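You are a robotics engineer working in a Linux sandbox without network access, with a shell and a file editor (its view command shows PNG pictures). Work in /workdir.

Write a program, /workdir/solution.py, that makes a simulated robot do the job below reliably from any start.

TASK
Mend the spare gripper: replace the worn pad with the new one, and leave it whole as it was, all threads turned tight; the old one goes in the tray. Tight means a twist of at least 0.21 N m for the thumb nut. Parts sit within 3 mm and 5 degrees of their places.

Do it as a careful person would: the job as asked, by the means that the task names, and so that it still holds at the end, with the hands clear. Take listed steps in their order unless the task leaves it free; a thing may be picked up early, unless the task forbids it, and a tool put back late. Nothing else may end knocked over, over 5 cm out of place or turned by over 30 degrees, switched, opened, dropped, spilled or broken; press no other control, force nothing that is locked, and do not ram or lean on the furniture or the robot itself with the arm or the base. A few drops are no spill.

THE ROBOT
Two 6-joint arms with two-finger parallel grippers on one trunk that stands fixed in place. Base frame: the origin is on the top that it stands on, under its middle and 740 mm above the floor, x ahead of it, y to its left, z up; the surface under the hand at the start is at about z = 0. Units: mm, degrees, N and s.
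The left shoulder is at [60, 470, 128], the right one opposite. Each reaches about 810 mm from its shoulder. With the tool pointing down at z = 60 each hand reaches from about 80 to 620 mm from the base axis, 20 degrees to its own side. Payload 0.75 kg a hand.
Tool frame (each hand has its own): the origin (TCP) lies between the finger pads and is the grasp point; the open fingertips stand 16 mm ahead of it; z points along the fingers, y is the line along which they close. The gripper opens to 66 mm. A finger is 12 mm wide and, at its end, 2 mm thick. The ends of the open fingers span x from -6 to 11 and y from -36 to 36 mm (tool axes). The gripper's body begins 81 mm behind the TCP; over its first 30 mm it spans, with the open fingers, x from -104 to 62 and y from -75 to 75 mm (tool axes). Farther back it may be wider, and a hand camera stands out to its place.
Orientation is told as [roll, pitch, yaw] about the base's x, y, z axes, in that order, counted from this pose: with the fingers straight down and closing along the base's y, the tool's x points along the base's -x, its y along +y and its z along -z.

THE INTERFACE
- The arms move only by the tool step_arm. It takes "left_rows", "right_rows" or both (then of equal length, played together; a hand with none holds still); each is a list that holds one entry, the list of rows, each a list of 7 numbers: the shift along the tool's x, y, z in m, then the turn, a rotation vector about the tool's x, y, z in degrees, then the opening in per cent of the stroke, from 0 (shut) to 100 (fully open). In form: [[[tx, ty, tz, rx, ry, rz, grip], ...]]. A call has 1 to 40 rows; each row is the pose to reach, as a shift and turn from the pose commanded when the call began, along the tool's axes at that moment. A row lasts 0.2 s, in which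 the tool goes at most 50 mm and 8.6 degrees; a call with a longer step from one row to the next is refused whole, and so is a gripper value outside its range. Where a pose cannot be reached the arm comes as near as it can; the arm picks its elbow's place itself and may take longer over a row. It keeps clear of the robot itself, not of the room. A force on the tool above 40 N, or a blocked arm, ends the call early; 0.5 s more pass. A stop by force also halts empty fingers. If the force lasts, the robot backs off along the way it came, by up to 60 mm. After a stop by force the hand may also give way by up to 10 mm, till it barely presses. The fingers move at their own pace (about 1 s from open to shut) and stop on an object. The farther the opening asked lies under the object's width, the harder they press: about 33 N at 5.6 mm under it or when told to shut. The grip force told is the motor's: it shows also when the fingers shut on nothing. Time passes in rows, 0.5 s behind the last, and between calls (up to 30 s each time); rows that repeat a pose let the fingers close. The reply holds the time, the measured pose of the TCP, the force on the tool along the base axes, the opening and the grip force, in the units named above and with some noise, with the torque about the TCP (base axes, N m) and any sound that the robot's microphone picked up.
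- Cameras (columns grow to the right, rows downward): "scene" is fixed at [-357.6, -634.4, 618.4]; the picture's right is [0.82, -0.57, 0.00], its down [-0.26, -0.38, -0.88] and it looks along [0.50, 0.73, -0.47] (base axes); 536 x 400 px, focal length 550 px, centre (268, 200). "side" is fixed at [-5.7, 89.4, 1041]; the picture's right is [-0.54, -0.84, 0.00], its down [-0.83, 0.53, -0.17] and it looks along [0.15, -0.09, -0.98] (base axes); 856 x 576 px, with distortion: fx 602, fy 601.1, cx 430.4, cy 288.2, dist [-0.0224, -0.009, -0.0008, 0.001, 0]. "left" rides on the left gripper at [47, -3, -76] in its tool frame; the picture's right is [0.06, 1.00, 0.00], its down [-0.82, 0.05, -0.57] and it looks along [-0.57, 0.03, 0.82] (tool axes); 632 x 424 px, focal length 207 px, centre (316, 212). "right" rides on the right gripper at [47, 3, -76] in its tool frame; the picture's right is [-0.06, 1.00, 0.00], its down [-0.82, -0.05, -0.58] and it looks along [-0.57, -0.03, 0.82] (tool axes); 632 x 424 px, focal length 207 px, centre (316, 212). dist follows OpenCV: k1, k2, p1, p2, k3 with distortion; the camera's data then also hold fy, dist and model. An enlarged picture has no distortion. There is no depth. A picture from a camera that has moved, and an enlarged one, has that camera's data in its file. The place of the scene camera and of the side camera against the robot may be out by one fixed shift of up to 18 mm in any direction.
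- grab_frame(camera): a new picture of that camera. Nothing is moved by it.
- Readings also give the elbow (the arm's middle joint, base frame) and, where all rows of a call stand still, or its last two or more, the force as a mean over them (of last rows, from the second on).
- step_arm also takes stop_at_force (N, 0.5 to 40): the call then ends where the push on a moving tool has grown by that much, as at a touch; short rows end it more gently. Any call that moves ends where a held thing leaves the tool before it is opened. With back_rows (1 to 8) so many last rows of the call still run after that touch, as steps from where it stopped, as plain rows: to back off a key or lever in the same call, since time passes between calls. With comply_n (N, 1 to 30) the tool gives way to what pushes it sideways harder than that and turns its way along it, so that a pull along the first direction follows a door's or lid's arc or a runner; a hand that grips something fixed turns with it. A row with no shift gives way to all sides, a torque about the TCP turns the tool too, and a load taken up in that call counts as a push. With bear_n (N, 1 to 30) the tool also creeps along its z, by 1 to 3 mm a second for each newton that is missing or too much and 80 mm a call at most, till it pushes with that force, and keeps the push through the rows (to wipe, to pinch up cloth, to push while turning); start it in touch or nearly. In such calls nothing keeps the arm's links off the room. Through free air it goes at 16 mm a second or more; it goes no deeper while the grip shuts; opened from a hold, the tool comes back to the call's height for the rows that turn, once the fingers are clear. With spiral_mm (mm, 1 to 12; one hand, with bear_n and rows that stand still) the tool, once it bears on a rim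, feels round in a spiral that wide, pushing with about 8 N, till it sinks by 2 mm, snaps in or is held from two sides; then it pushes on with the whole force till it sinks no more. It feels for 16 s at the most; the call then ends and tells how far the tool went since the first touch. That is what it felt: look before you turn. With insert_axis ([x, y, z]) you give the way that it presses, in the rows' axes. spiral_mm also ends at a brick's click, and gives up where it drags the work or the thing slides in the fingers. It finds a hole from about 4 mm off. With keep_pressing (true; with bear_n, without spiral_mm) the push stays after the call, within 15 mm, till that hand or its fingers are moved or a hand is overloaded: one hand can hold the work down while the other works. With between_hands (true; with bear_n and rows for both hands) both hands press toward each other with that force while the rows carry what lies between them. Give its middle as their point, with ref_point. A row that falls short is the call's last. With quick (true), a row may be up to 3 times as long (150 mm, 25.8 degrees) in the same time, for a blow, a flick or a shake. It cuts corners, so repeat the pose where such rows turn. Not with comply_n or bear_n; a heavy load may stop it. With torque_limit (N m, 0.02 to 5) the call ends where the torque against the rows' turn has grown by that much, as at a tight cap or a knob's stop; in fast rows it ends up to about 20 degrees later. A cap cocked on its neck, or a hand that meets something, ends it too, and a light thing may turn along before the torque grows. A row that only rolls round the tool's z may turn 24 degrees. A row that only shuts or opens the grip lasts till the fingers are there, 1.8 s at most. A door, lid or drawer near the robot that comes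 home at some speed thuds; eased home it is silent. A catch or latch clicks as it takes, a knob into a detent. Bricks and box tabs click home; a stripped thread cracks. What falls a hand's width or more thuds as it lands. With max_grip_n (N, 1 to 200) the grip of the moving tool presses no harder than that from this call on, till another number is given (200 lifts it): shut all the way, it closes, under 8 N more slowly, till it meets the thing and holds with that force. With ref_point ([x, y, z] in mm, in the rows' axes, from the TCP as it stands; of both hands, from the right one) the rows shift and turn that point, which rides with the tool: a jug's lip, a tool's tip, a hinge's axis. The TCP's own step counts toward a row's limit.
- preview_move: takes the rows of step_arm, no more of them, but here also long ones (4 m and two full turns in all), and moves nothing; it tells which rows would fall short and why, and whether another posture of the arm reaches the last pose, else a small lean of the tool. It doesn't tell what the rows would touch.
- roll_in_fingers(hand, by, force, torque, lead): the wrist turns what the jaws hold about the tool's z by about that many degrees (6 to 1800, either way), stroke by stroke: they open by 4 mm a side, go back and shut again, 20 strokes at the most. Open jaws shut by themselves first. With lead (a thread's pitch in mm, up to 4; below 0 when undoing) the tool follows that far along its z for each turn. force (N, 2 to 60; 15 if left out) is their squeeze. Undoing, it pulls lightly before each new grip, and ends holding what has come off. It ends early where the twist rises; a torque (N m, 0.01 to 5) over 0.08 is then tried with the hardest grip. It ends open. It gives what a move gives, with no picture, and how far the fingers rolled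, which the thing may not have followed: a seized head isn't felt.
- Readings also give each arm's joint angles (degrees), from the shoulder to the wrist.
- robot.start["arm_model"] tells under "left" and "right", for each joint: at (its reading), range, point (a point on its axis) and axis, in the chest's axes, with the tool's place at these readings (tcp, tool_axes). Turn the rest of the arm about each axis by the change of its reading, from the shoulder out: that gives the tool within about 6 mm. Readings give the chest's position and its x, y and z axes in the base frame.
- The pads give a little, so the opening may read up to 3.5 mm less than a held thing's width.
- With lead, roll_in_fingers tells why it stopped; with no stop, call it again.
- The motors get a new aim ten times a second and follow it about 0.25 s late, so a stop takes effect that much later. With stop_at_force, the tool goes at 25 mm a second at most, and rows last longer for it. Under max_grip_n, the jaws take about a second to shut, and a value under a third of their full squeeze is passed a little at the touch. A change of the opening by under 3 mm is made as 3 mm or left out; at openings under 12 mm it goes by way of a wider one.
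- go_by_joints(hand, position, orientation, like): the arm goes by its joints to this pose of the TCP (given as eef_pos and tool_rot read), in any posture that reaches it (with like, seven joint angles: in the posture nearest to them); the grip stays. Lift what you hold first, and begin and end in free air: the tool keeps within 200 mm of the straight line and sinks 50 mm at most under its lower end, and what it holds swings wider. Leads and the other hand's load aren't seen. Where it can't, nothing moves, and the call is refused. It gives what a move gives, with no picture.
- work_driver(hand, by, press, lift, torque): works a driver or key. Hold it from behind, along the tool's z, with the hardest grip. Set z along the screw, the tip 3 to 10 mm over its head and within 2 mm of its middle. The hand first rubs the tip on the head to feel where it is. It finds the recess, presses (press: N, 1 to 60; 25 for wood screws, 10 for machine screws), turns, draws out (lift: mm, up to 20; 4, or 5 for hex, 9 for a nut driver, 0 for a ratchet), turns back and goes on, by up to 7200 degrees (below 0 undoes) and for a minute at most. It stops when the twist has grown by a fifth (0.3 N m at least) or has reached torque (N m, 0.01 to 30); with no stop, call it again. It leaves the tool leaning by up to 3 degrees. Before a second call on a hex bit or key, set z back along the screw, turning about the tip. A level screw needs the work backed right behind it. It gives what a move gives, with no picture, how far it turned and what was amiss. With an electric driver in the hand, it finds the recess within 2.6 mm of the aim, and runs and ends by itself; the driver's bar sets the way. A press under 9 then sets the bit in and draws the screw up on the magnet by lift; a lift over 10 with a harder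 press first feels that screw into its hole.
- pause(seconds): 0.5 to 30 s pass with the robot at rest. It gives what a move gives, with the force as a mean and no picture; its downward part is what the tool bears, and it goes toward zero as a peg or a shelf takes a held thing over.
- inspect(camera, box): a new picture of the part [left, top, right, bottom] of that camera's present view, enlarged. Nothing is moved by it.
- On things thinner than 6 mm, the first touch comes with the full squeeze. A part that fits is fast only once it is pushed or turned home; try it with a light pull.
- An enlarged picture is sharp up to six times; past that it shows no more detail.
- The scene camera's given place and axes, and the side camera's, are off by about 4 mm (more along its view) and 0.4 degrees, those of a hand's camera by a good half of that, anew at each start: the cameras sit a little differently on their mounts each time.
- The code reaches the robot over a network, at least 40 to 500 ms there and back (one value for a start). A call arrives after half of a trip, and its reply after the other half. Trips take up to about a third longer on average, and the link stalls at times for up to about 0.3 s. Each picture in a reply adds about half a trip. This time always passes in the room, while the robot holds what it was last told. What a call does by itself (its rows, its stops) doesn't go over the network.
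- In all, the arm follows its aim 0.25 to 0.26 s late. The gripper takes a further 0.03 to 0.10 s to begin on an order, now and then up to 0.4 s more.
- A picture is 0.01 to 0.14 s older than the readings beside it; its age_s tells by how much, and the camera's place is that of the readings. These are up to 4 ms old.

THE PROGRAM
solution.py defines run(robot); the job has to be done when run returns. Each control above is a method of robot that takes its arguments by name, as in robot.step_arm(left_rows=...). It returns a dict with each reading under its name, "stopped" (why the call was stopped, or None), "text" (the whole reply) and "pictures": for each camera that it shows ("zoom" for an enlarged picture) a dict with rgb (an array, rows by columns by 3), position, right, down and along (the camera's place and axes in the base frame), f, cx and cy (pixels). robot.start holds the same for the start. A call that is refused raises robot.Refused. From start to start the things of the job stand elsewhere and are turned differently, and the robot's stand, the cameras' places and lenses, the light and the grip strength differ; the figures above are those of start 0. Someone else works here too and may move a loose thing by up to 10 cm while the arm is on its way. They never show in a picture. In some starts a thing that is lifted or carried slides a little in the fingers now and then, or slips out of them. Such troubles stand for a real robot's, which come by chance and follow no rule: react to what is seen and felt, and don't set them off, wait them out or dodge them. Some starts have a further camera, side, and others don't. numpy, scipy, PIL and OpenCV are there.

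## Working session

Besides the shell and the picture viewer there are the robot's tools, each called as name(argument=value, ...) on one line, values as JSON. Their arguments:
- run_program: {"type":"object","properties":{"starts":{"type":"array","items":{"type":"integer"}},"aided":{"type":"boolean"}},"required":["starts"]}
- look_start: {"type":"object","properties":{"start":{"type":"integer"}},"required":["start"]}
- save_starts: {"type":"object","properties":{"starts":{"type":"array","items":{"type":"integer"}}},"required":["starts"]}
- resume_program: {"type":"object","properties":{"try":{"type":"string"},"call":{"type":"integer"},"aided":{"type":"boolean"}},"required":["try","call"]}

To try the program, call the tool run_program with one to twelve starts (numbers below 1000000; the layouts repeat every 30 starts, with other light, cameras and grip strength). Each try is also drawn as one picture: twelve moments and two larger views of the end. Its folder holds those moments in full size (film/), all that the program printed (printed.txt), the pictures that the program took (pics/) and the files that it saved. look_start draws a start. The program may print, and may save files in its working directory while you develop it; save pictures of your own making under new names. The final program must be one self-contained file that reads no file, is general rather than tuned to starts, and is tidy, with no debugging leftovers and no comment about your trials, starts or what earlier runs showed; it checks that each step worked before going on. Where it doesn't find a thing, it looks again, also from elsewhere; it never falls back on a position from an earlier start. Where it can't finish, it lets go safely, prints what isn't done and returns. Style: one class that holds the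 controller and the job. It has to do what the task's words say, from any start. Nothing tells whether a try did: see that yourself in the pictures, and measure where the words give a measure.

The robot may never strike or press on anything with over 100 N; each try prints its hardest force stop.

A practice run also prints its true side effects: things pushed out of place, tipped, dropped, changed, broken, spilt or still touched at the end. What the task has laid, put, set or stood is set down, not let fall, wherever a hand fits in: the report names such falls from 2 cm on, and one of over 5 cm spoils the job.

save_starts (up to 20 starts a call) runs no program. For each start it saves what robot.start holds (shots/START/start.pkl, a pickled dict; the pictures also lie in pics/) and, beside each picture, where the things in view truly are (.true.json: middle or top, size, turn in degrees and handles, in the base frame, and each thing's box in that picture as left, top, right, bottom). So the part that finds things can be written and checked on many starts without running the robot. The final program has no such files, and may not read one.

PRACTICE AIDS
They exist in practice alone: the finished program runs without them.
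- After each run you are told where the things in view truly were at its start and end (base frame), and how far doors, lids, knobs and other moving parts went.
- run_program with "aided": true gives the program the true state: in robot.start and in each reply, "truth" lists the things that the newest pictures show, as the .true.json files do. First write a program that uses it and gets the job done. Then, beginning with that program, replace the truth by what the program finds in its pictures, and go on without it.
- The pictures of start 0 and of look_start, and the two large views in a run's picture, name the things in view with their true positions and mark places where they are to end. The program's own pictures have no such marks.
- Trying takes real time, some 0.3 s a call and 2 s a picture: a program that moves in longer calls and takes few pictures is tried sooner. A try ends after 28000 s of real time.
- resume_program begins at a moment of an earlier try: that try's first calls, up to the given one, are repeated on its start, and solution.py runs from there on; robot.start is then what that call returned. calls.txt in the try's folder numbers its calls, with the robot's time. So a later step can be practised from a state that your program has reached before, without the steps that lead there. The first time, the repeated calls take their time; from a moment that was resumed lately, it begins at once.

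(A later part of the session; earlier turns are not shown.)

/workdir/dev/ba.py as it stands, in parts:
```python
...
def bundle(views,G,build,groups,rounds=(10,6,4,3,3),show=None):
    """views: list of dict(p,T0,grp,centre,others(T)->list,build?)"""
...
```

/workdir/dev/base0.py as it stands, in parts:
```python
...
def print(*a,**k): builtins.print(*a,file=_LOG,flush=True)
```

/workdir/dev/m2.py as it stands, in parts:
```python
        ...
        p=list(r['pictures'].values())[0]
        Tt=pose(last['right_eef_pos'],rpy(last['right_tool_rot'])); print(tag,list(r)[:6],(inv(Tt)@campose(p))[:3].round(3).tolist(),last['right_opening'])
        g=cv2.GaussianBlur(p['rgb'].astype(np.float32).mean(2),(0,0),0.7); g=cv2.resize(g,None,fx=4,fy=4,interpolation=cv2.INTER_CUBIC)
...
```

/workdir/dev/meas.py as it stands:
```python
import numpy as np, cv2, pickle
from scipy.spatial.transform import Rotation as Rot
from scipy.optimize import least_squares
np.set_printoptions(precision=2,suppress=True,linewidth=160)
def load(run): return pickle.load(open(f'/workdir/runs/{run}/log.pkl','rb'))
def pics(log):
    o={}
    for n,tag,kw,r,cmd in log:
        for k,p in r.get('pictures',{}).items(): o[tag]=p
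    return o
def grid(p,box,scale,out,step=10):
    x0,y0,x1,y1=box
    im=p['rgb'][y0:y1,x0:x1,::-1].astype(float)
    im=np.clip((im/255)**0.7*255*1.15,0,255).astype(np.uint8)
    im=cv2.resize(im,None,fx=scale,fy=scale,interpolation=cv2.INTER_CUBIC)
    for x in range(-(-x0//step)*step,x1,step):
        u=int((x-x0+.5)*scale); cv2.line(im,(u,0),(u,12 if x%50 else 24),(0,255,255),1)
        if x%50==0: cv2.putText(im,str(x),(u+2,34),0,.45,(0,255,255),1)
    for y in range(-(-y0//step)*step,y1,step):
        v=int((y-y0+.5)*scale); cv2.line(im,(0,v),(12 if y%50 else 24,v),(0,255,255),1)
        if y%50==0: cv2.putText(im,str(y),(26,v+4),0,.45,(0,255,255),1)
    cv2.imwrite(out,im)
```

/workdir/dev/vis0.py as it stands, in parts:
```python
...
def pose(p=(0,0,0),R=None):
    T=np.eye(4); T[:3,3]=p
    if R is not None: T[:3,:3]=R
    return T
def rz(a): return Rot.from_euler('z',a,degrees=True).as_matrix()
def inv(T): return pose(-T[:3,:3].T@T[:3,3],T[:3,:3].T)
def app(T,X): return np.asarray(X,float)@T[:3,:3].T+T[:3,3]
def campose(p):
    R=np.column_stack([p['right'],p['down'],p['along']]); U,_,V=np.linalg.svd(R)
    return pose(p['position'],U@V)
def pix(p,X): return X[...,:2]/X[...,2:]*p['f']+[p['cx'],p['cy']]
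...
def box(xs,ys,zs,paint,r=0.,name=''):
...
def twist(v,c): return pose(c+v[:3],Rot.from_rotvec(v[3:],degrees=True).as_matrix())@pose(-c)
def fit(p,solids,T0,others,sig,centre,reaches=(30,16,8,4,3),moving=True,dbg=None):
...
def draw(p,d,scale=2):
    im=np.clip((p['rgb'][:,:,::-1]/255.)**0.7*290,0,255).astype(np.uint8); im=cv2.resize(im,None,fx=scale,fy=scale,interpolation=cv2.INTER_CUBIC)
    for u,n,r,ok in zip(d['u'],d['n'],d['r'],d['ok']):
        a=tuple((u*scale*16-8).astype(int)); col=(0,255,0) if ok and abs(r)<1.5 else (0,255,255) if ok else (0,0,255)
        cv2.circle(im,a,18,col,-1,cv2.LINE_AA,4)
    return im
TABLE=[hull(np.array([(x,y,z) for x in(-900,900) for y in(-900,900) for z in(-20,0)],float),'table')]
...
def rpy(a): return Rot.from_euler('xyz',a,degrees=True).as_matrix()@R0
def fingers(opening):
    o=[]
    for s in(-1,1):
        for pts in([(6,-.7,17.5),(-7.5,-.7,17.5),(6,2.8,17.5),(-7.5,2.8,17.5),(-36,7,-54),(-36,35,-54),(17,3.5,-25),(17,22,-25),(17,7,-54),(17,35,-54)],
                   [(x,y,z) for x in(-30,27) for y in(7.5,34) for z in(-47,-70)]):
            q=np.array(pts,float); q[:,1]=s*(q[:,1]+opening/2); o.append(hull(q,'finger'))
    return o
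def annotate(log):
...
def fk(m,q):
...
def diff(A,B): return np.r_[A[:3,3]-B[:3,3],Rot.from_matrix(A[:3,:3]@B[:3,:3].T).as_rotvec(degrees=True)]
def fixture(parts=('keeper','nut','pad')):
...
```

View /workdir/pics/a.png

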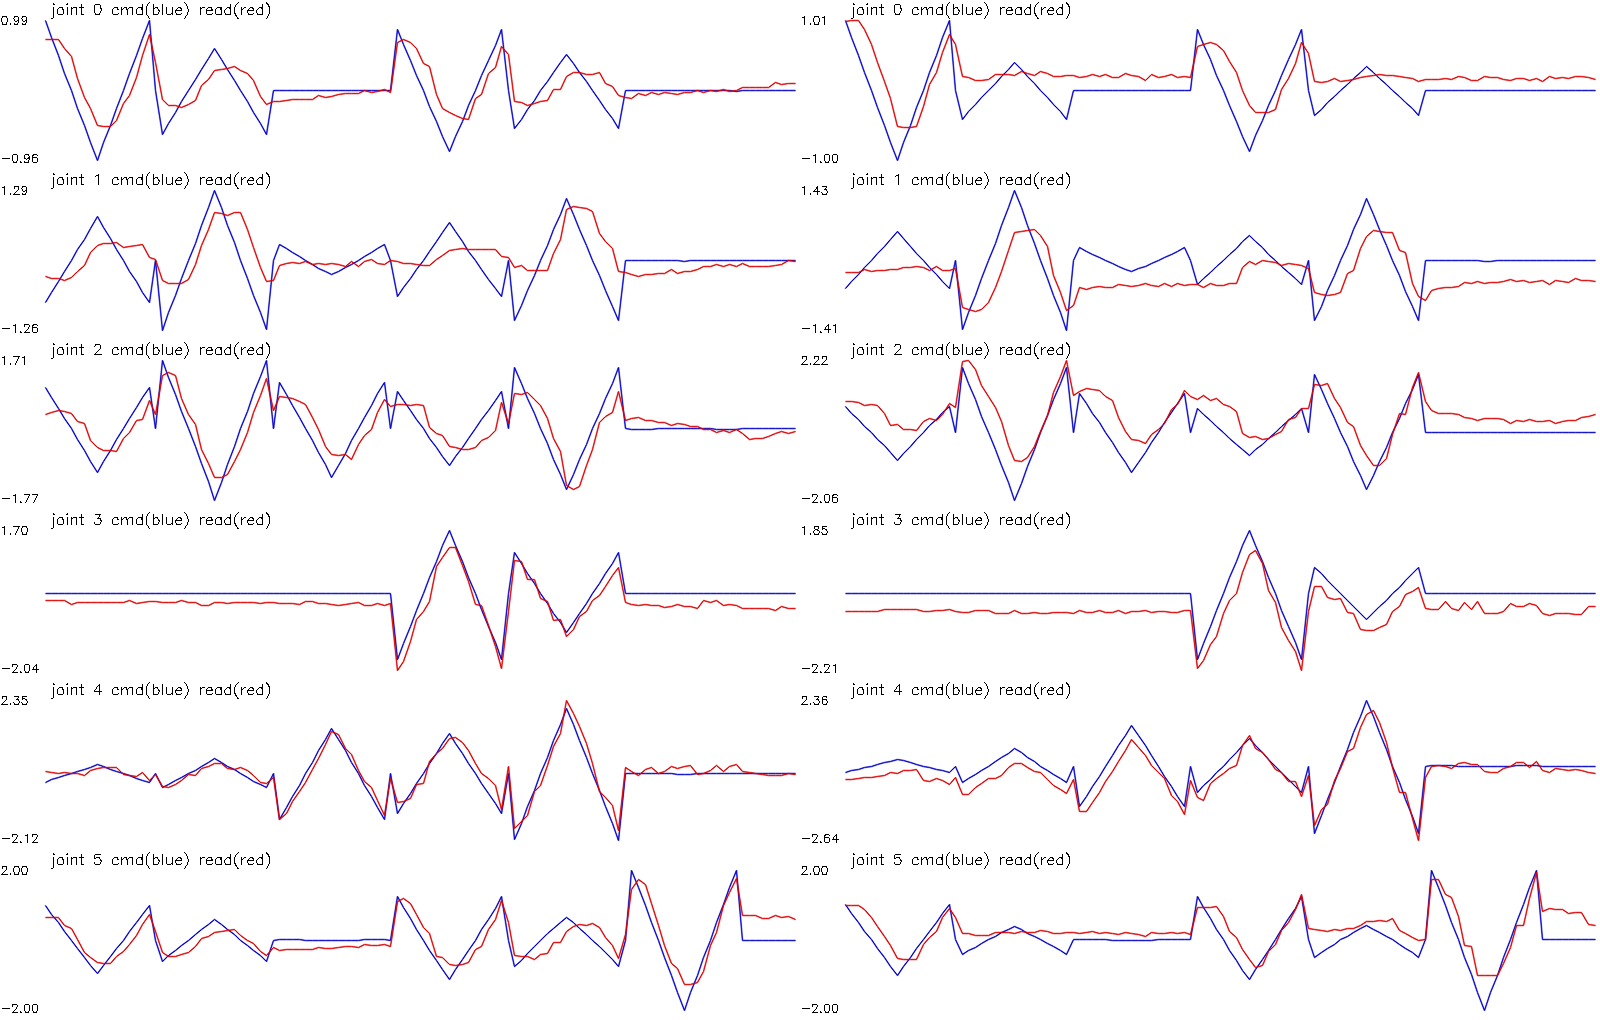

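```bash
cd /workdir/dev; cat > m6.py <<'E'
from ba import *
def ik(m,G,q):
    q=np.array(q,float); I=[0,1,3,4,5,6]
    for _ in range(6):
        T,J=fk(m,q); q[I]+=np.linalg.solve(J,diff(G,T))
    return q
S=fixture()
for runs,N,st in((['004_start1','006_start1'],[270,-128,0],1),(['007_start3'],[270,-128,0],3),(['007_start10'],[220,-78,0],10)):
    m=pickle.load(open(f'../shots/{st}/start.pkl','rb'))['arm_model']['right']; F=pose(N); obs=[]; M=[]
    for run in runs:
      last={}
      for n,tag,kw,r,cmd in load(run):
        if n=='start': continue
        last.update(r)
        if n=='grab_frame' and (tag[0] in 'vyz' or tag in('p0','p5','p12','p27','p28','p29','p30','p31')):
            R=pose(last['right_eef_pos'],rpy(last['right_tool_rot']))
            p=r['pictures']['right']; T0=inv(campose(p))@F; d={}
            T,q=fit(p,S,T0,[(TABLE,T0),(fingers(66),inv(campose(p))@R)],[10,10,10,3,3,3],[0,0,100],reaches=(24,16,12,8,4,3,3),dbg=d)
            if q>0.6: obs.append((tag,campose(p),F@inv(T),last['right_joint angles'],p)); M.append(inv(R)@campose(p))
    M0=pose(np.mean([x[:3,3] for x in M],0),Rot.from_matrix([x[:3,:3] for x in M]).mean().as_matrix())
    qs=[ik(m,o[1]@inv(M0),o[3]) for o in obs]
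    def res(x):
        dq=np.insert(x[:6],2,0); Mx=twist(x[6:12],M0[:3,3])@M0
        return np.concatenate([diff(fk(m,q+dq)[0]@Mx@pose([0,0,150]),o[2]@pose([0,0,150]))/[.3,.3,.5,.15,.15,.1] for q,o in zip(qs,obs)]+[x/[2,2,2,3,3,3,2,2,2,.25,.25,.25]])
    s=least_squares(res,np.zeros(12),loss='soft_l1'); x=s.x
    print(st,'given mount',M0[:3,3],'delta',x[:6],'mount',x[6:],'true mount',M0[:3,3]+x[6:9]); print(np.sqrt(np.diag(np.linalg.inv(s.jac.T@s.jac))))
    print(np.c_[res(x)[:-12].reshape(-1,6)*[.3,.3,.5,.15,.15,.1]].std(0))
    print(M0[:3,:3].round(4).tolist())
    p=obs[0][4]; g=cv2.resize(p['rgb'].astype(np.float32).mean(2),None,fx=6,fy=6,interpolation=cv2.INTER_CUBIC); Mx=twist(x[6:12],M0[:3,3])@M0
    tips=[]
    for u0 in(249,384):
        w=g[160*6:200*6,(u0-12)*6:(u0+12)*6]; mk=w<(np.median(w[:30])+np.percentile(w,10))/2; ys,xs=np.nonzero(mk); k=ys<ys.min()+4
        tips.append((np.array([xs[k].mean()/6+u0-12,ys.min()/6+160])-[316,212])/p['f'])
    tips=np.array(tips); dep=67.2/np.linalg.norm(tips[0]-tips[1]); print('tipA cam',np.r_[tips.mean(0),1]*dep,'tool',app(Mx,np.r_[tips.mean(0),1]*dep))
E
python3 m6.py
```

```text
1 given mount [ 46.41   2.89 -76.37] delta [-0.51 -0.48  0.45  0.56  0.01 -1.58] mount [ 3.16  0.45 -1.11  0.14  0.23 -0.01] true mount [ 49.57   3.35 -77.48]
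[0.06 0.1  0.19 0.09 0.21 0.26 0.31 0.33 0.95 0.09 0.11 0.25]
[0.41 0.94 0.58 0.3  0.29 0.19]
[[-0.0602, -0.8168, -0.5738], [0.9982, -0.0487, -0.0355], [0.0011, -0.5749, 0.8183]]
tipA cam [  0.09 -18.18  99.52] tool [ 7.69  0.58 14.57]
3 given mount [ 46.2    2.52 -76.36] delta [-0.65 -0.14  0.06  0.57  0.99  4.29] mount [ 0.78 -1.37 -0.19 -0.14  0.17  0.03] true mount [ 46.98   1.15 -76.55]
[0.08 0.13 0.33 0.12 0.39 0.27 0.31 0.46 1.96 0.14 0.11 0.25]
[0.11 0.24 0.19 0.13 0.06 0.05]
[[-0.0597, -0.816, -0.575], [0.9982, -0.0489, -0.0344], [-0.0, -0.576, 0.8174]]
tipA cam [  1.55 -20.78  98.49] tool [ 7.49  0.53 16.05]
10 given mount [ 47.61   3.52 -76.26] delta [ 1.88  0.62 -0.1  -3.69 -1.77 -0.15] mount [-1.83 -2.26 -0.08  0.03  0.24  0.02] true mount [ 45.78   1.25 -76.34]
[0.1  0.15 0.32 0.17 0.39 0.28 0.4  0.49 1.96 0.14 0.15 0.25]
[0.21 0.45 0.41 0.19 0.23 0.15]
[[-0.0608, -0.8172, -0.5731], [0.9981, -0.0499, -0.0348], [-0.0002, -0.5741, 0.8188]]
tipA cam [  2.35 -20.97  94.87] tool [ 8.79  1.29 13.53]
```

```bash
cd /workdir/dev; cat > m7.py <<'E'
from ba import *
import json
def truth(s):
    th={}
    for c in('scene','side','left','right'):
        for t in json.load(open(f'/workdir/shots/{s}/pics/000_{c}.true.json'))['things']:
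            if 'centre' in t: th[(t['name'],tuple(t['centre']))]=t
    return list(th.values())
if __name__=='__main__':
  st={}
  for s in range(30):
    d=pickle.load(open(f'../shots/{s}/start.pkl','rb')); th=truth(s)
    N=min([t['centre'] for t in th if t['name']=='thumb nut'],key=lambda c:c[1]); F=pose([N[0],N[1],0]); S=fixture()
    for c,p in d['pictures'].items():
        T0=inv(campose(p))@F
        try: T,q=fit(p,S,T0,[(TABLE,T0)],[12,12,12,1,1,1],[0,0,100],reaches=(12,8,4,3))
        except Exception as e: continue
        if q<0.6 or c in('left','right'): continue
        pts=dict(blue=[(0,26,98),(0,170,98)],brass=[(9,0,116),(-9,196,116)],brown=[(0,50,114)],orange=[(0,146,114)],table=[(-80,0,0),(-80,100,0),(-80,-50,0),(-80,200,0),(0,280,0)])
        pts['red']=[np.array(t['centre'])*[1,1,0]-F[:3,3]+[0,0,4] for t in th if t['name']=='tray']
        for k,X in pts.items():
            if not len(X): continue
            u=pix(p,app(T,X)).astype(int); u=u[(u>0).all(1)&(u<p['rgb'].shape[1::-1]).all(1)]
            if len(u): st.setdefault(k,[]).append(np.median(p['rgb'][u[:,1],u[:,0]].astype(float),0))
  for k,v in st.items():
    v=np.array(v); l=np.log(v+10); pc=[0,5,50,95,100]
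    print(k,len(v),'rg',np.percentile(l[:,0]-l[:,1],pc),'gb',np.percentile(l[:,1]-l[:,2],pc),'max',np.percentile(v.max(1),pc))
E
python3 m7.py
cat > m8.py <<'E'
from ba import *
P=annotate(load('006_start1'))
import json
for i,n in((3,'a'),(4,'b')):
    p=json.load(open(f'../runs/003_start14/pics/00{i}_zoom.json')); p={k:np.array(v) if isinstance(v,list) else v for k,v in p.items()}; p['rgb']=cv2.imread(f'../runs/003_start14/pics/00{i}_zoom.png')[:,:,::-1].copy(); P[n]=p
G=dict(by=10,bx=20,hy=23,hf=17,hx=14,hz=25,nx=8,nz=25)
def build(g,kind=None):
    return [box((-g['bx'],g['bx']),(-g['by'],g['by']),(0,52),'orange',r=2,name='b'),box((-g['hx'],g['hx']),(-g['hy'],-g['hf']),(0,g['hz']),'orange',name='h',r=0.5),box((-g['nx'],g['nx']),(-g['hf'],-g['by']),(0,g['nz']),'orange',name='n')]
views=[];groups={}
for n,c,yaw in[('Pscene',[155,40,0],-143),('Pside',[155,40,0],-143),('a',[260,379,0],164),('b',[260,379,0],164),('v3',[155,40,0],-143),('v4',[155,40,0],-143)]:
    p=P[n]; T0=inv(campose(p))@pose(c,rz(yaw+90))@pose([0,6.5,0]); d={}
    rgb=p['rgb'].astype(float); m=(rgb[...,0]>2.6*rgb[...,2]+10)&(rgb[...,1]>1.5*rgb[...,2]); u=pix(p,app(T0,[0,-2,24])); k,lab,ss,cc=cv2.connectedComponentsWithStats(m.astype(np.uint8))
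    j=1+np.argmin([np.linalg.norm(cc[i]-u)+1e4*(ss[i,4]<200) for i in range(1,k)]); T0=pose(np.r_[(cc[j]-u)*T0[2,3]/p['f'],0])@T0
    T,q=fit(p,build(G),T0,[(TABLE,T0)],[5,5,5,.4,.4,1],[0,0,20],reaches=(24,16,12,8,4,3) if n[0]!='v' else (6,4,3),dbg=d); print(n,q,d['v'])
    groups[n]=[3,3,3,.3,.3,.5]; views.append(dict(p=p,T0=T,grp=n,others=lambda T:[(TABLE,T)],rs=2 if n[0]!='v' else 0.7))
bundle(views,G,build,groups)
cv2.imwrite('../pics/a.png',np.hstack([cv2.resize(draw(v['p'],v['dbg'],1),(536,400))[:,100:460] for v in views[:4]]))
E
python3 m8.py
```

```text
blue 57 rg [-0.84 -0.75 -0.63  0.4   0.51] gb [-0.55 -0.54 -0.47  0.18  0.82] max [ 37.5  45.8  61.   89.2 122. ]
brass 57 rg [0.18 0.2  0.25 0.32 0.33] gb [0.46 0.65 0.76 0.87 0.91] max [ 55.5  63.7  88.  116.4 127.5]
brown 57 rg [0.16 0.2  0.25 0.32 0.34] gb [0.14 0.17 0.23 0.3  0.34] max [ 49.   56.6  66.   79.4 116. ]
orange 57 rg [0.57 0.58 0.64 0.71 0.72] gb [0.76 0.88 1.01 1.18 1.2 ] max [135.  140.  161.  190.6 249. ]
table 57 rg [0.02 0.06 0.11 0.16 0.18] gb [0.09 0.14 0.18 0.24 0.25] max [ 98.  101.  119.  143.4 199. ]
red 55 rg [0.07 0.77 1.22 1.39 1.45] gb [-0.1   0.    0.08  0.14  0.16] max [ 28.   81.7 122.  147.3 194. ]
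Pscene 0.8625 [-1.09  1.43  2.1  -0.12  0.03 -0.37]
Pside 0.5957446808510638 [ 0.4   1.73  1.76 -0.17 -0.1  -0.28]
a 0.8271604938271605 [ 0.28  1.76 -1.31  0.07 -0.06  0.13]
b 0.8764705882352941 [ 1.34  1.37  2.09 -0.19 -0.01  0.03]
v3 0.47928994082840237 [ 0.72  0.08 -1.6   0.03  0.01  0.02]
v4 0.5407407407407407 [ 1.79 -0.26 -2.01  0.03 -0.   -0.07]
{'by': (9.97, 0.07), 'bx': (20.02, 0.09), 'hy': (23.28, 0.13), 'hf': (15.92, 0.2), 'hx': (13.17, 0.19), 'hz': (24.21, 0.66), 'nx': (7.24, 0.35), 'nz': (23.88, 0.93)}
Pscene [-0.05  0.    0.09  0.01  0.   -0.12] [1.54 0.36 2.03 0.21 0.29 0.31]
Pside [ 0.05  0.03  0.81 -0.11 -0.05 -0.08] [0.35 0.38 2.74 0.22 0.25 0.34]
a [-0.1   0.37 -0.7   0.05  0.01 -0.09] [0.38 1.21 2.42 0.27 0.24 0.39]
b [ 0.02 -0.    0.1   0.02  0.01  0.06] [1.27 0.6  2.47 0.21 0.27 0.3 ]
v3 [-0.15  0.23 -0.77  0.05 -0.    0.01] [1.13 1.05 2.27 0.29 0.29 0.48]
v4 [ 0.41  0.31 -1.7  -0.02  0.02 -0.14] [1.47 0.69 2.04 0.28 0.3  0.47]
```

View /workdir/pics/a.png

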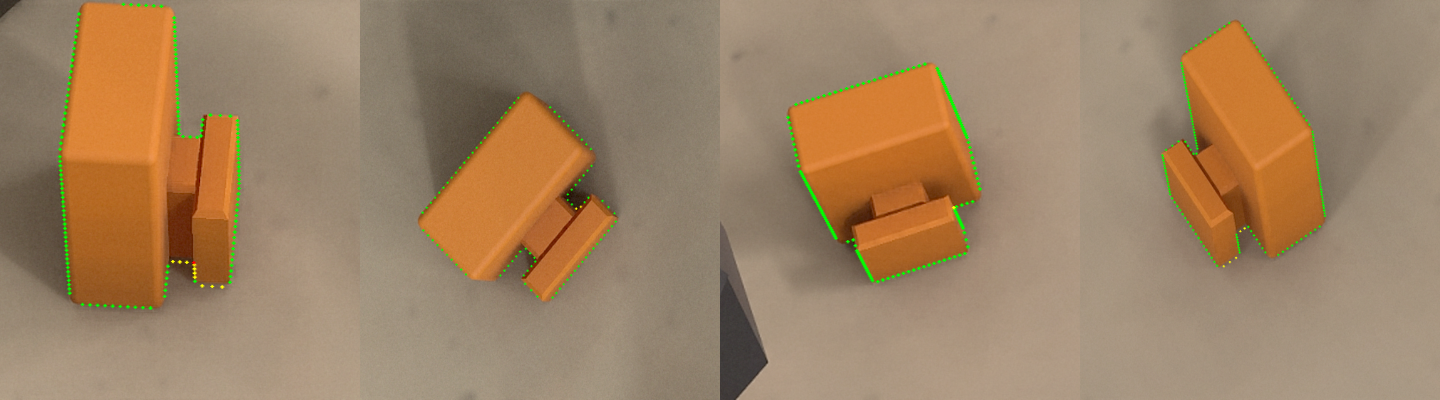

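```bash
cd /workdir; df -h . | tail -1; mkdir -p src; cat > src/a_geom.py <<'E'
"""Mend the spare gripper: swap its worn pad for the new one.

Lengths are in mm and angles in degrees; a pose is a 4 x 4 matrix in the base frame.
The arms' readings are off by millimetres and degrees, so every part is located by fitting
its known shape to a hand camera's picture, and the hand moves relative to what it has seen.
"""
import cv2
import numpy as np
from scipy.ndimage import gaussian_filter1d, map_coordinates
from scipy.optimize import least_squares
from scipy.spatial import ConvexHull
from scipy.spatial.transform import Rotation


# ---------------------------------------------------------------- poses

def pose(position=(0, 0, 0), turn=(0, 0, 0)):
    """The pose at a position, turned by a rotation vector or matrix."""
    T = np.eye(4)
    T[:3, :3] = turn if np.ndim(turn) == 2 else Rotation.from_rotvec(turn, degrees=True).as_matrix()
    T[:3, 3] = position
    return T


def level(position, yaw=0.0):
    return pose(position, (0, 0, yaw))


def inv(T):
    return pose(-T[:3, :3].T @ T[:3, 3], T[:3, :3].T)


def apply(T, points):
    return np.asarray(points, float) @ T[:3, :3].T + T[:3, 3]


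def rotvec(R):
    return Rotation.from_matrix(R[:3, :3]).as_rotvec(degrees=True)


def gap(A, B):
    """The shift and turn that lead from pose B to pose A."""
    return np.r_[A[:3, 3] - B[:3, 3], rotvec(A[:3, :3] @ B[:3, :3].T)]


def twist(v, centre):
    """The small motion v (shift, turn) about a centre."""
    return pose(centre + v[:3], v[3:]) @ pose(-centre)


def yaw_of(T):
    return np.degrees(np.arctan2(-T[0, 1], T[1, 1]))


def tilt_of(T):
    return np.degrees(np.arccos(np.clip(T[2, 2], -1, 1)))


def raised(T, height):
    return pose((0, 0, height)) @ T


def at_height(T, z):
    return raised(T, z - T[2, 3])


DOWN = pose(turn=(0, 180, 0))


def downward(position, yaw):
    """The tool pose with the fingers straight down."""
    return level(position, yaw) @ DOWN


# ---------------------------------------------------------------- shapes

PAINTS = {"blue": (19, 45, 80), "brass": (100, 72, 25), "orange": (165, 80, 20), "brown": (72, 54, 40),
          "red": (130, 30, 27), "table": (118, 103, 84), "steel": (120, 112, 106), "dark": (46, 42, 40),
          "black": (28, 25, 23), "finger": (30, 26, 22), "unknown": (0, 0, 0)}
PAINT = {name: i for i, name in enumerate(PAINTS)}
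NO_POINTS = np.zeros((0, 3))


def hull(points, paint, edges=(), radius=0.0):
    """A convex solid; edges are the (start, end) pairs along which its outline is looked for."""
    points = np.asarray(points, float)
    samples, ways = [NO_POINTS], [NO_POINTS]
    for a, b in np.asarray(edges, float):
        length = np.linalg.norm(b - a)
        n = int(np.clip(length / 1.3, 1, 50))
        samples.append(a + np.outer((np.arange(n) + 0.5) / n, b - a))
        ways.append(np.tile((b - a) / length, (n, 1)))
    return {"planes": np.unique(ConvexHull(points).equations.round(6), axis=0), "paint": PAINT[paint],
            "corners": points, "samples": np.vstack(samples), "ways": np.vstack(ways), "radius": radius}


def box(xs, ys, zs, paint, radius=0.0, traced=True):
    """A box whose edges are rounded by a radius."""
    core = np.sort([xs, ys, zs], axis=1) + np.array([radius, -radius])
    corners = np.array([(x, y, z) for x in core[0] for y in core[1] for z in core[2]])
    edges = [(corners[i], corners[i | bit]) for i in range(8) for bit in (1, 2, 4) if not i & bit]
    if radius:
        corners = (corners[:, None] + radius * np.vstack([np.eye(3), -np.eye(3)])).reshape(-1, 3)
    return hull(corners, paint, edges if traced else (), radius)


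def cylinder(x, y, radius, zs, paint, traced=True):
    angles = np.linspace(0, 2 * np.pi, 48 if radius > 6 else 16, endpoint=False)
    rims = [np.c_[x + radius * np.cos(angles), y + radius * np.sin(angles), z + 0 * angles] for z in zs]
    edges = [(rim[i - 1], rim[i]) for rim in rims for i in range(len(rim))]
    return hull(np.vstack(rims), paint, edges if traced else ())


def moved(solids, T):
    back = inv(T)
    return [dict(s, planes=s["planes"] @ back, corners=apply(T, s["corners"]), samples=apply(T, s["samples"]),
                 ways=s["ways"] @ T[:3, :3].T) for s in solids]


def pad_shape(paint):
    """A pad with its T-shaped tenon towards -y."""
    return [box((-20, 20), (-10, 10), (0, 52), paint, 2.0), box((-7, 7), (-16, -10), (0, 24), paint),
            box((-13, 13), (-23, -16), (0, 24.5), paint, 0.5)]


# Each part's origin is on its underside. "seat" is its place in the spare gripper's frame, whose origin is on
# the table under the stud of the worn jaw, with y towards the other jaw. It is gripped across its x axis,
# "width" wide, with the fingertips at "hold".
PARTS = {
    "nut": {"shape": [cylinder(0, 0, 14.9, (6.5, 18), "brass"), cylinder(0, 0, 8, (0, 6.5), "brass", False)],
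            "colour": "brass", "seat": (0, 0, 98), "width": 30, "hold": (0, 0, 8), "middle": (0, 0, 12)},
    "keeper": {"shape": [box((-18, 18), (-26, 38), (0, 10), "blue")],
               "colour": "blue", "seat": (0, 0, 88), "width": 36, "hold": (0, 8, 3), "middle": (0, 6, 5)},
    "worn pad": {"shape": pad_shape("brown"),
                 "colour": "brown", "seat": (0, 50, 62), "width": 40, "hold": (0, 0, 27), "middle": (0, -2, 25)},
    "new pad": {"shape": pad_shape("orange"),
                "colour": "orange", "seat": (0, 50, 62), "width": 40, "hold": (0, 0, 27), "middle": (0, -2, 25)},
    "tray": {"shape": [box((-65, 65), (-55, 55), (0, 30), "red", 5.0)], "colour": "red", "middle": (0, 0, 15)},
}
SPAN = 196
OTHER_JAW = level((0, SPAN, 0), 180)
JAW = [box((-20, 20), (-26, 38), (56, 88), "steel")]
BODY = [box((-50, 50), (-52, SPAN + 52), (0, 9), "black"), box((-35.5, 35.5), (-30, SPAN + 30), (9, 56), "dark", 3.0),
        box((22, 33.5), (-28, SPAN + 28), (56, 58), "steel"), box((-22, -33.5), (-28, SPAN + 28), (56, 58), "steel")]
TABLE = [box((-1500, 1500), (-1500, 1500), (-20, 0), "table", traced=False)]
ROBOT = ([cylinder(0, 0, 52, (0, 65), "unknown", False), cylinder(0, 0, 38, (0, 130), "unknown", False),
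          cylinder(-5, 0, 28, (0, 400), "unknown", False)]
         + [cylinder(60, y, r, (0, z), "unknown", False) for y in (-470, 470) for r, z in ((112, 30), (80, 170))])
LEAFLET = [hull([(x, y, z) for y in (-212, 212) for x, z in ((0, 0), (134, 266), (195, 0))], "unknown")]

STROKE = 66.0
TIP = np.array([2.3, 0, 16])      # the middle of the fingertips' edge in the tool frame


def seated(names):
    return [s for name in names for s in moved(PARTS[name]["shape"], pose(PARTS[name]["seat"]))]


def rig_shape(names):
    """The spare gripper with the named parts on its worn jaw."""
    return BODY + JAW + seated(names) + moved(JAW + seated(("nut", "keeper", "new pad")), OTHER_JAW)


def finger_shape(opening):
    """What the fingers hide from their camera, in the tool frame."""
    blade = [(9, -0.5, 17), (-4, -0.5, 17), (9, 2.8, 17), (-4, 2.8, 17), (20, 3.5, -25), (20, 22, -25),
             (-33, 7, -54), (-33, 35, -54), (20, 7, -54), (20, 35, -54)]
    knuckle = [(x, y, z) for x in (-27, 30) for y in (7.5, 34) for z in (-47, -70)]
    return [hull((np.array(points) + (0, opening / 2, 0)) * (1, side, 1), "finger")
            for side in (-1, 1) for points in (blade, knuckle)]


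def hand_points(opening):
    """Points on the side of the gripper that faces the work, in the tool frame."""
    def grid(xs, ys, z):
        return [(x, y, z) for x in np.linspace(*xs, 9) for y in np.linspace(*ys, 7)]
    finger = [(x, side * (opening / 2 + y), z) for side in (-1, 1) for z, xs, ys in (
        (16, (-3, 8), (0, 2)), (0, (-9, 12), (2, 9)), (-16, (-16, 16), (4, 16)), (-32, (-22, 20), (6, 23)),
        (-50, (-30, 28), (8, 32))) for x in xs for y in ys]
    return np.array(finger + grid((-45, 40), (-76, 76), -78) + grid((-105, -45), (-36, 36), -80)
                    + grid((40, 68), (-24, 24), -66), float)


def clearance(points, solids):
    """A lower bound of the distance between points and solids; below zero where they overlap."""
    return min((points @ s["planes"][:, :3].T + s["planes"][:, 3]).max(axis=1).min() for s in solids)

E
cat > src/b_vis.py <<'E'

# ---------------------------------------------------------------- pictures
# A view is a picture with its camera's f, cx, cy and pose, and with "mask": what stands in front of the lens.

SHADE = np.eye(3, dtype=np.float32) - 0.2     # weighs a change of hue above one of brightness
PAINT_TONES = np.log(np.array(list(PAINTS.values())) + 10.0) @ SHADE


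def camera_pose(picture):
    axes = np.column_stack([picture["right"], picture["down"], picture["along"]])
    return pose(picture["position"], Rotation.from_matrix(axes).as_matrix())


def project(view, points):
    seen = apply(inv(view["pose"]), points)
    return seen[..., :2] / np.maximum(seen[..., 2:], 1.0) * view["f"] + (view["cx"], view["cy"])


def rays(view, pixels):
    """The lines of sight through pixels, scaled to a depth of 1."""
    flat = (np.asarray(pixels, float) - (view["cx"], view["cy"])) / view["f"]
    return np.concatenate([flat, np.ones_like(flat[..., :1])], axis=-1) @ view["pose"][:3, :3].T


def at_level(view, pixel, z):
    """Where the line of sight through a pixel comes down to the height z."""
    eye, way = view["pose"][:3, 3], rays(view, pixel)
    return eye + way * (z - eye[2]) / min(way[2], -1e-3)


def cast(view, pixels, solids):
    """Depth, paint and index of the first solid behind each pixel."""
    eye, ways = view["pose"][:3, 3], rays(view, pixels)
    depth, paint, index = np.full(len(ways), np.inf), np.full(len(ways), PAINT["unknown"]), np.full(len(ways), -1)
    for i, solid in enumerate(solids):
        normals = solid["planes"][:, :3]
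        slope = ways @ normals.T
        reach = -(normals @ eye + solid["planes"][:, 3]) / np.where(slope == 0, 1e-12, slope)
        near = np.where(slope < 0, reach, -np.inf).max(axis=1)
        hit = (near < np.where(slope >= 0, reach, np.inf).min(axis=1)) & (near > 0) & (near < depth)
        depth[hit], paint[hit], index[hit] = near[hit], solid["paint"], i
    return depth, paint, index


def colour_mask(view, colour):
    tone = np.log(cv2.GaussianBlur(view["rgb"].astype(np.float32), (0, 0), 0.7) + 10)
    warm, yellow = tone[..., 0] - tone[..., 1], tone[..., 1] - tone[..., 2]
    bright = tone.mean(axis=2)
    tests = {"blue": lambda: (warm < -0.22) & (yellow < -0.17),
             "brass": lambda: (warm > 0.08) & (warm < 0.44) & (yellow > 0.44) & (yellow > 1.8 * warm),
             "orange": lambda: (warm > 0.45) & (yellow > 0.5),
             "red": lambda: (warm > 0.6) & (yellow < 0.36),
             "brown": lambda: (warm > 0.17) & (warm < 0.42) & (yellow > 0.1) & (yellow < 0.38) & (bright < 4.4),
             "table": lambda: (abs(warm - 0.1) < 0.14) & (yellow > 0.1) & (yellow < 0.34) & (bright > 4.15),
             "white": lambda: (abs(warm) < 0.16) & (abs(yellow) < 0.11) & (bright > 4.6)}
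    return tests[colour]()


def blobs(view, colour, z, least, most):
    """The patches of a colour that measure least to most mm^2 if they are at height z, as (place, area, mask)."""
    mask = cv2.morphologyEx(colour_mask(view, colour).astype(np.uint8), cv2.MORPH_CLOSE, np.ones((3, 3), np.uint8))
    count, labels, stats, middles = cv2.connectedComponentsWithStats(mask)
    found = []
    for i in range(1, count):
        if stats[i, cv2.CC_STAT_AREA] < 12:
            continue
        place = at_level(view, middles[i] + 0.5, z)
        area = stats[i, cv2.CC_STAT_AREA] * (apply(inv(view["pose"]), place)[2] / view["f"]) ** 2
        if least < area < most and np.abs(place[:2]).max() < 800:
            found.append((place, area, labels == i))
    return found


def outline(view, solids, others):
    """The visible outline points of solids: place, normal in the picture, and the step in tone across them."""
    eye, points, ways, owner = view["pose"][:3, 3], [], [], []
    for i, solid in enumerate(solids):
        P, D = solid["samples"], solid["ways"]
        if solid["radius"] and len(P):
            out = np.cross(D, P - eye)
            out *= np.sign(((P - solid["corners"].mean(axis=0)) * out).sum(axis=1, keepdims=True))
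            P = P + solid["radius"] * out / (np.linalg.norm(out, axis=1, keepdims=True) + 1e-9)
        points.append(P)
        ways.append(D)
        owner.append(np.full(len(P), i))
    points, ways, owner = np.vstack(points), np.vstack(ways), np.concatenate(owner)
    depth, pixels = apply(inv(view["pose"]), points)[:, 2], project(view, points)
    along = project(view, points + ways) - pixels
    length = np.linalg.norm(along, axis=1)
    keep = ((depth > 20) & (length * depth / view["f"] > 0.25) & (pixels > 4).all(axis=1)
            & (pixels < np.subtract(view["rgb"].shape[1::-1], 5)).all(axis=1))
    points, owner, depth, pixels = points[keep], owner[keep], depth[keep], pixels[keep]
    normals = along[keep][:, ::-1] * (-1, 1) / length[keep, None]
    aside = normals * (0.7 * view["f"] / depth)[:, None]
    (d0, paint0, own0), (d1, paint1, own1) = (cast(view, pixels + s * aside, solids + others + view["mask"])
                                              for s in (-1, 1))
    keep = (((own0 == owner) ^ (own1 == owner)) & (paint0 != paint1) & (np.maximum(paint0, paint1) < PAINT["unknown"])
            & (np.where(own0 == owner, d1, d0) > depth - 2.5))
    return points[keep], normals[keep], (PAINT_TONES[paint1] - PAINT_TONES[paint0])[keep]


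def find_edges(view, pixels, normals, steps, reach):
    """How far along its normal each expected step in tone shows in the picture, and how clearly (0 to 1)."""
    offsets = np.arange(-reach - 3, reach + 3.1, 0.5)
    line = pixels[:, None] + normals[:, None] * offsets[:, None] - 0.5
    rgb = view["rgb"].astype(np.float32) + 10
    profile = np.mean([cv2.remap(rgb, (line + w * normals[:, None, ::-1] * (1, -1)).astype(np.float32), None,
                                 cv2.INTER_LINEAR, borderMode=cv2.BORDER_REPLICATE) for w in (-1.2, 0, 1.2)], axis=0)
    weights = (steps / (steps ** 2).sum(axis=1, keepdims=True)) @ SHADE
    rise = 2 * gaussian_filter1d((np.log(profile) * weights[:, None]).sum(axis=2), 2.0, axis=1, order=1)
    score = np.minimum(rise, 0.25) * np.exp(-0.5 * (offsets / (0.9 * reach)) ** 2) + 0.01 * rise
    rows, best = np.arange(len(pixels)), score[:, 6:-6].argmax(axis=1) + 6
    # The logarithm pulls an edge to its dark side, so the place is taken from the plain values.
    weights = weights / profile[rows, best]
    slope = gaussian_filter1d((profile * weights[:, None]).sum(axis=2), 2.0, axis=1, order=1)
    strength = rise[rows, best]
    for _ in range(5):
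        best = best + np.sign(slope[rows, best + 1] - slope[rows, best - 1]).astype(int) * (
            np.maximum(slope[rows, best + 1], slope[rows, best - 1]) > slope[rows, best])
    a, b, c = (slope[rows, best + k] for k in (-1, 0, 1))
    clear = (strength > 0.03) & (b >= a) & (b >= c)
    fine = 0.25 * (a - c) / np.where(clear, a - 2 * b + c - 1e-9, -np.inf)
    return offsets[best] + fine, clear * np.minimum(strength / 0.12, 1)


def fit(views, solids, guess, others, spread, centre, reach):
    """Fit a shape's pose to its outline in views; returns the pose and the share of the outline that was found.

    The guess is trusted to within spread (shifts and turns about centre, in the shape's axes),
    and edges are first looked for reach mm to either side.
    """
    v, centre, spread, share = np.zeros(6), np.asarray(centre, float), np.asarray(spread, float), 0.0
    for shrink in (1, 0.7, 0.45, 0.28, 0.16, 0.1, 0):
        T, seen = guess @ twist(v, centre), []
        for view in views:
            points, normals, steps = outline(view, moved(solids, T), others)
            if len(points):
                scale = view["f"] / apply(inv(view["pose"]) @ T, centre)[2]
                pixels, wide = project(view, points), float(np.clip(np.round(reach * shrink * scale), 3, 80))
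                offsets, clear = find_edges(view, pixels, normals, steps, wide)
                seen.append((view, apply(inv(T), points), normals, (pixels * normals).sum(axis=1) + offsets, clear,
                             np.full(len(points), wide), np.full(len(points), max(1.5, 0.5 * scale))))
        if sum(len(s[1]) for s in seen) < 20:
            return guess, 0.0
        clear, wide, close = (np.concatenate([s[k] for s in seen]) for k in (4, 5, 6))

        def misses(w):
            at = guess @ twist(w, centre)
            return np.concatenate([(project(s[0], apply(at, s[1])) * s[2]).sum(axis=1) - s[3] for s in seen])

        for k in range(5):
            miss = misses(v)
            J = np.stack([(misses(v + 1e-3 * e) - miss) / 1e-3 for e in np.eye(6)], axis=1)
            soft = np.maximum(wide / 2.5 * 0.75 ** k, 0.6 * close)
            weight = clear / (1 + (miss / soft) ** 2) ** 2 / (3 * soft) ** 2
            v = v - np.linalg.solve(J.T @ (J * weight[:, None]) + np.diag(spread ** -2.0),
                                    J.T @ (weight * miss) + v / spread ** 2)
        share = float(np.mean((clear > 0) & (np.abs(misses(v)) < close)))
    return guess @ twist(v, centre), share


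def silhouette(view, solids):
    mask = np.zeros(view["rgb"].shape[:2], np.uint8)
    for solid in solids:
        pixels = np.clip(project(view, solid["corners"]) - 0.5, -4000, 4000)
        cv2.fillConvexPoly(mask, cv2.convexHull(np.round(pixels * 8).astype(np.int32)), 1, shift=3)
    return mask > 0


def overlap(a, b):
    return (a & b).sum() / max((a | b).sum(), 1)


def match_patch(view, part, patch, place, turns):
    """The poses on the table, best first, in which a part's silhouette covers a patch of the picture."""
    free = ~silhouette(view, view["mask"])
    goal = at_level(view, np.argwhere(patch).mean(axis=0)[::-1] + 0.5, place[2])
    matches = []
    for turn in turns:
        T = turn.copy()
        T[:2, 3] = (place - apply(turn, part["middle"]))[:2]
        for _ in range(2):
            shown = silhouette(view, moved(part["shape"], T)) & free
            if shown.any():
                moments = cv2.moments(shown.astype(np.uint8))
                middle = np.array([moments["m10"], moments["m01"]]) / moments["m00"] + 0.5
                T[:2, 3] += (goal - at_level(view, middle, place[2]))[:2]
        matches.append((overlap(silhouette(view, moved(part["shape"], T)) & free, patch & free), T))
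    return sorted(matches, key=lambda match: -match[0])

E
echo ok
```

```text
/dev/vda        252G  1.8G   80G   3% /
ok
```

```bash
cd /workdir; python3 - <<'E'
s=open('src/a_geom.py').read()
s=s.replace("""        corners = (corners[:, None] + radius * np.vstack([np.eye(3), -np.eye(3)])).reshape(-1, 3)
""","""        outward = np.sign(corners - corners.mean(axis=0))[:, None] * np.vstack([np.eye(3), (1 - np.eye(3)) / 2 ** 0.5])
        corners = (corners[:, None] + radius * outward).reshape(-1, 3)
""")
open('src/a_geom.py','w').write(s)
E
cat src/a_geom.py src/b_vis.py > dev/lib.py; cat > dev/m9.py <<'E'
from lib import *
import pickle
np.set_printoptions(precision=2,suppress=True,linewidth=160)
L=pickle.load(open('../runs/006_start1/log.pkl','rb')); last={}; V=[]
R=np.array([[-0.0602, -0.8168, -0.5738], [0.9982, -0.0487, -0.0355], [0.0011, -0.5749, 0.8183]])
for n,tag,kw,r,cmd in L:
    last.update(r)
    if tag in('zg100','zg60','zg30'): V.append((dict(r['pictures']['zoom'],mask=[]),last['right_opening']))
def tips(o,g):
    t,bx,bz,ox,oy,ix,iy=g; out=[]
    for s in(-1,1):
        P=(np.array([(7.5,0,16),(bx,0,bz),(7.5,t,16),(bx,t,bz),(ox,oy,0),(ix,iy,0),(ox,iy,0),(ix,oy,0)])+(0,o/2,0))*(1,s,1)
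        out.append(hull(P,'black',[(P[0],P[1]),(P[2],P[4]),(P[1],P[5])]))
        out[-1]['E']=[(P[0],P[1]),(P[2],P[4]),(P[1],P[5])]
    return out
def smp(o,g): return np.vstack([a+np.outer(np.linspace(.12,.88,12),b-a) for s in tips(o,g) for a,b in s['E']])
x=np.r_[1.6,-2.8,16.4,10,8,-8.6,1.9,49.6,3,-77.3,0,0,0]; x0=x.copy()
cam=lambda x:pose(x[7:10],Rotation.from_rotvec(x[10:],degrees=True).as_matrix()@Rotation.from_matrix(R).as_matrix())
for reach in(16,8,4,3):
    obs=[]
    for v,o in V:
        v['pose']=cam(x); X=smp(o,x[:7]); u=project(v,X); t=np.repeat(u[11::12]-u[::12],12,0); n=t[:,::-1]*(-1,1)/np.linalg.norm(t,axis=1)[:,None]
        sil=silhouette(v,tips(o,x[:7])); q=np.clip((u+4*n).astype(int),0,[631,423]); n[sil[q[:,1],q[:,0]]]*=-1
        off,cl=find_edges(v,u,n,np.tile(PAINT_TONES[PAINT['table']]-PAINT_TONES[PAINT['black']],(len(u),1)),reach)
        obs.append((n,(u*n).sum(1)+off,cl*((u>5)&(u<[627,419])).all(1)))
    def res(x): return np.concatenate([((project(dict(v,pose=cam(x)),smp(o,x[:7]))*n).sum(1)-g)*c for (v,o),(n,g,c) in zip(V,obs)]+[(x-x0)/[1,2,1,3,3,3,3,3,3,3,.2,.2,.2]*.3])
    s=least_squares(res,x,loss='soft_l1',f_scale=.5); x=s.x
print(x,res(x).std()); print(np.sqrt(np.diag(np.linalg.inv(s.jac.T@s.jac)))*.3)
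E
cd dev; python3 m9.py
```

```text
[  1.62  -2.54  16.09  10.49   9.2   -7.99   1.49  50.28   3.29 -77.67  -0.01   0.01   0.14] 0.29736321793383824
[0.26 0.11 0.11 0.21 0.31 0.16 0.04 0.34 0.09 0.16 0.04 0.2  0.03]
```

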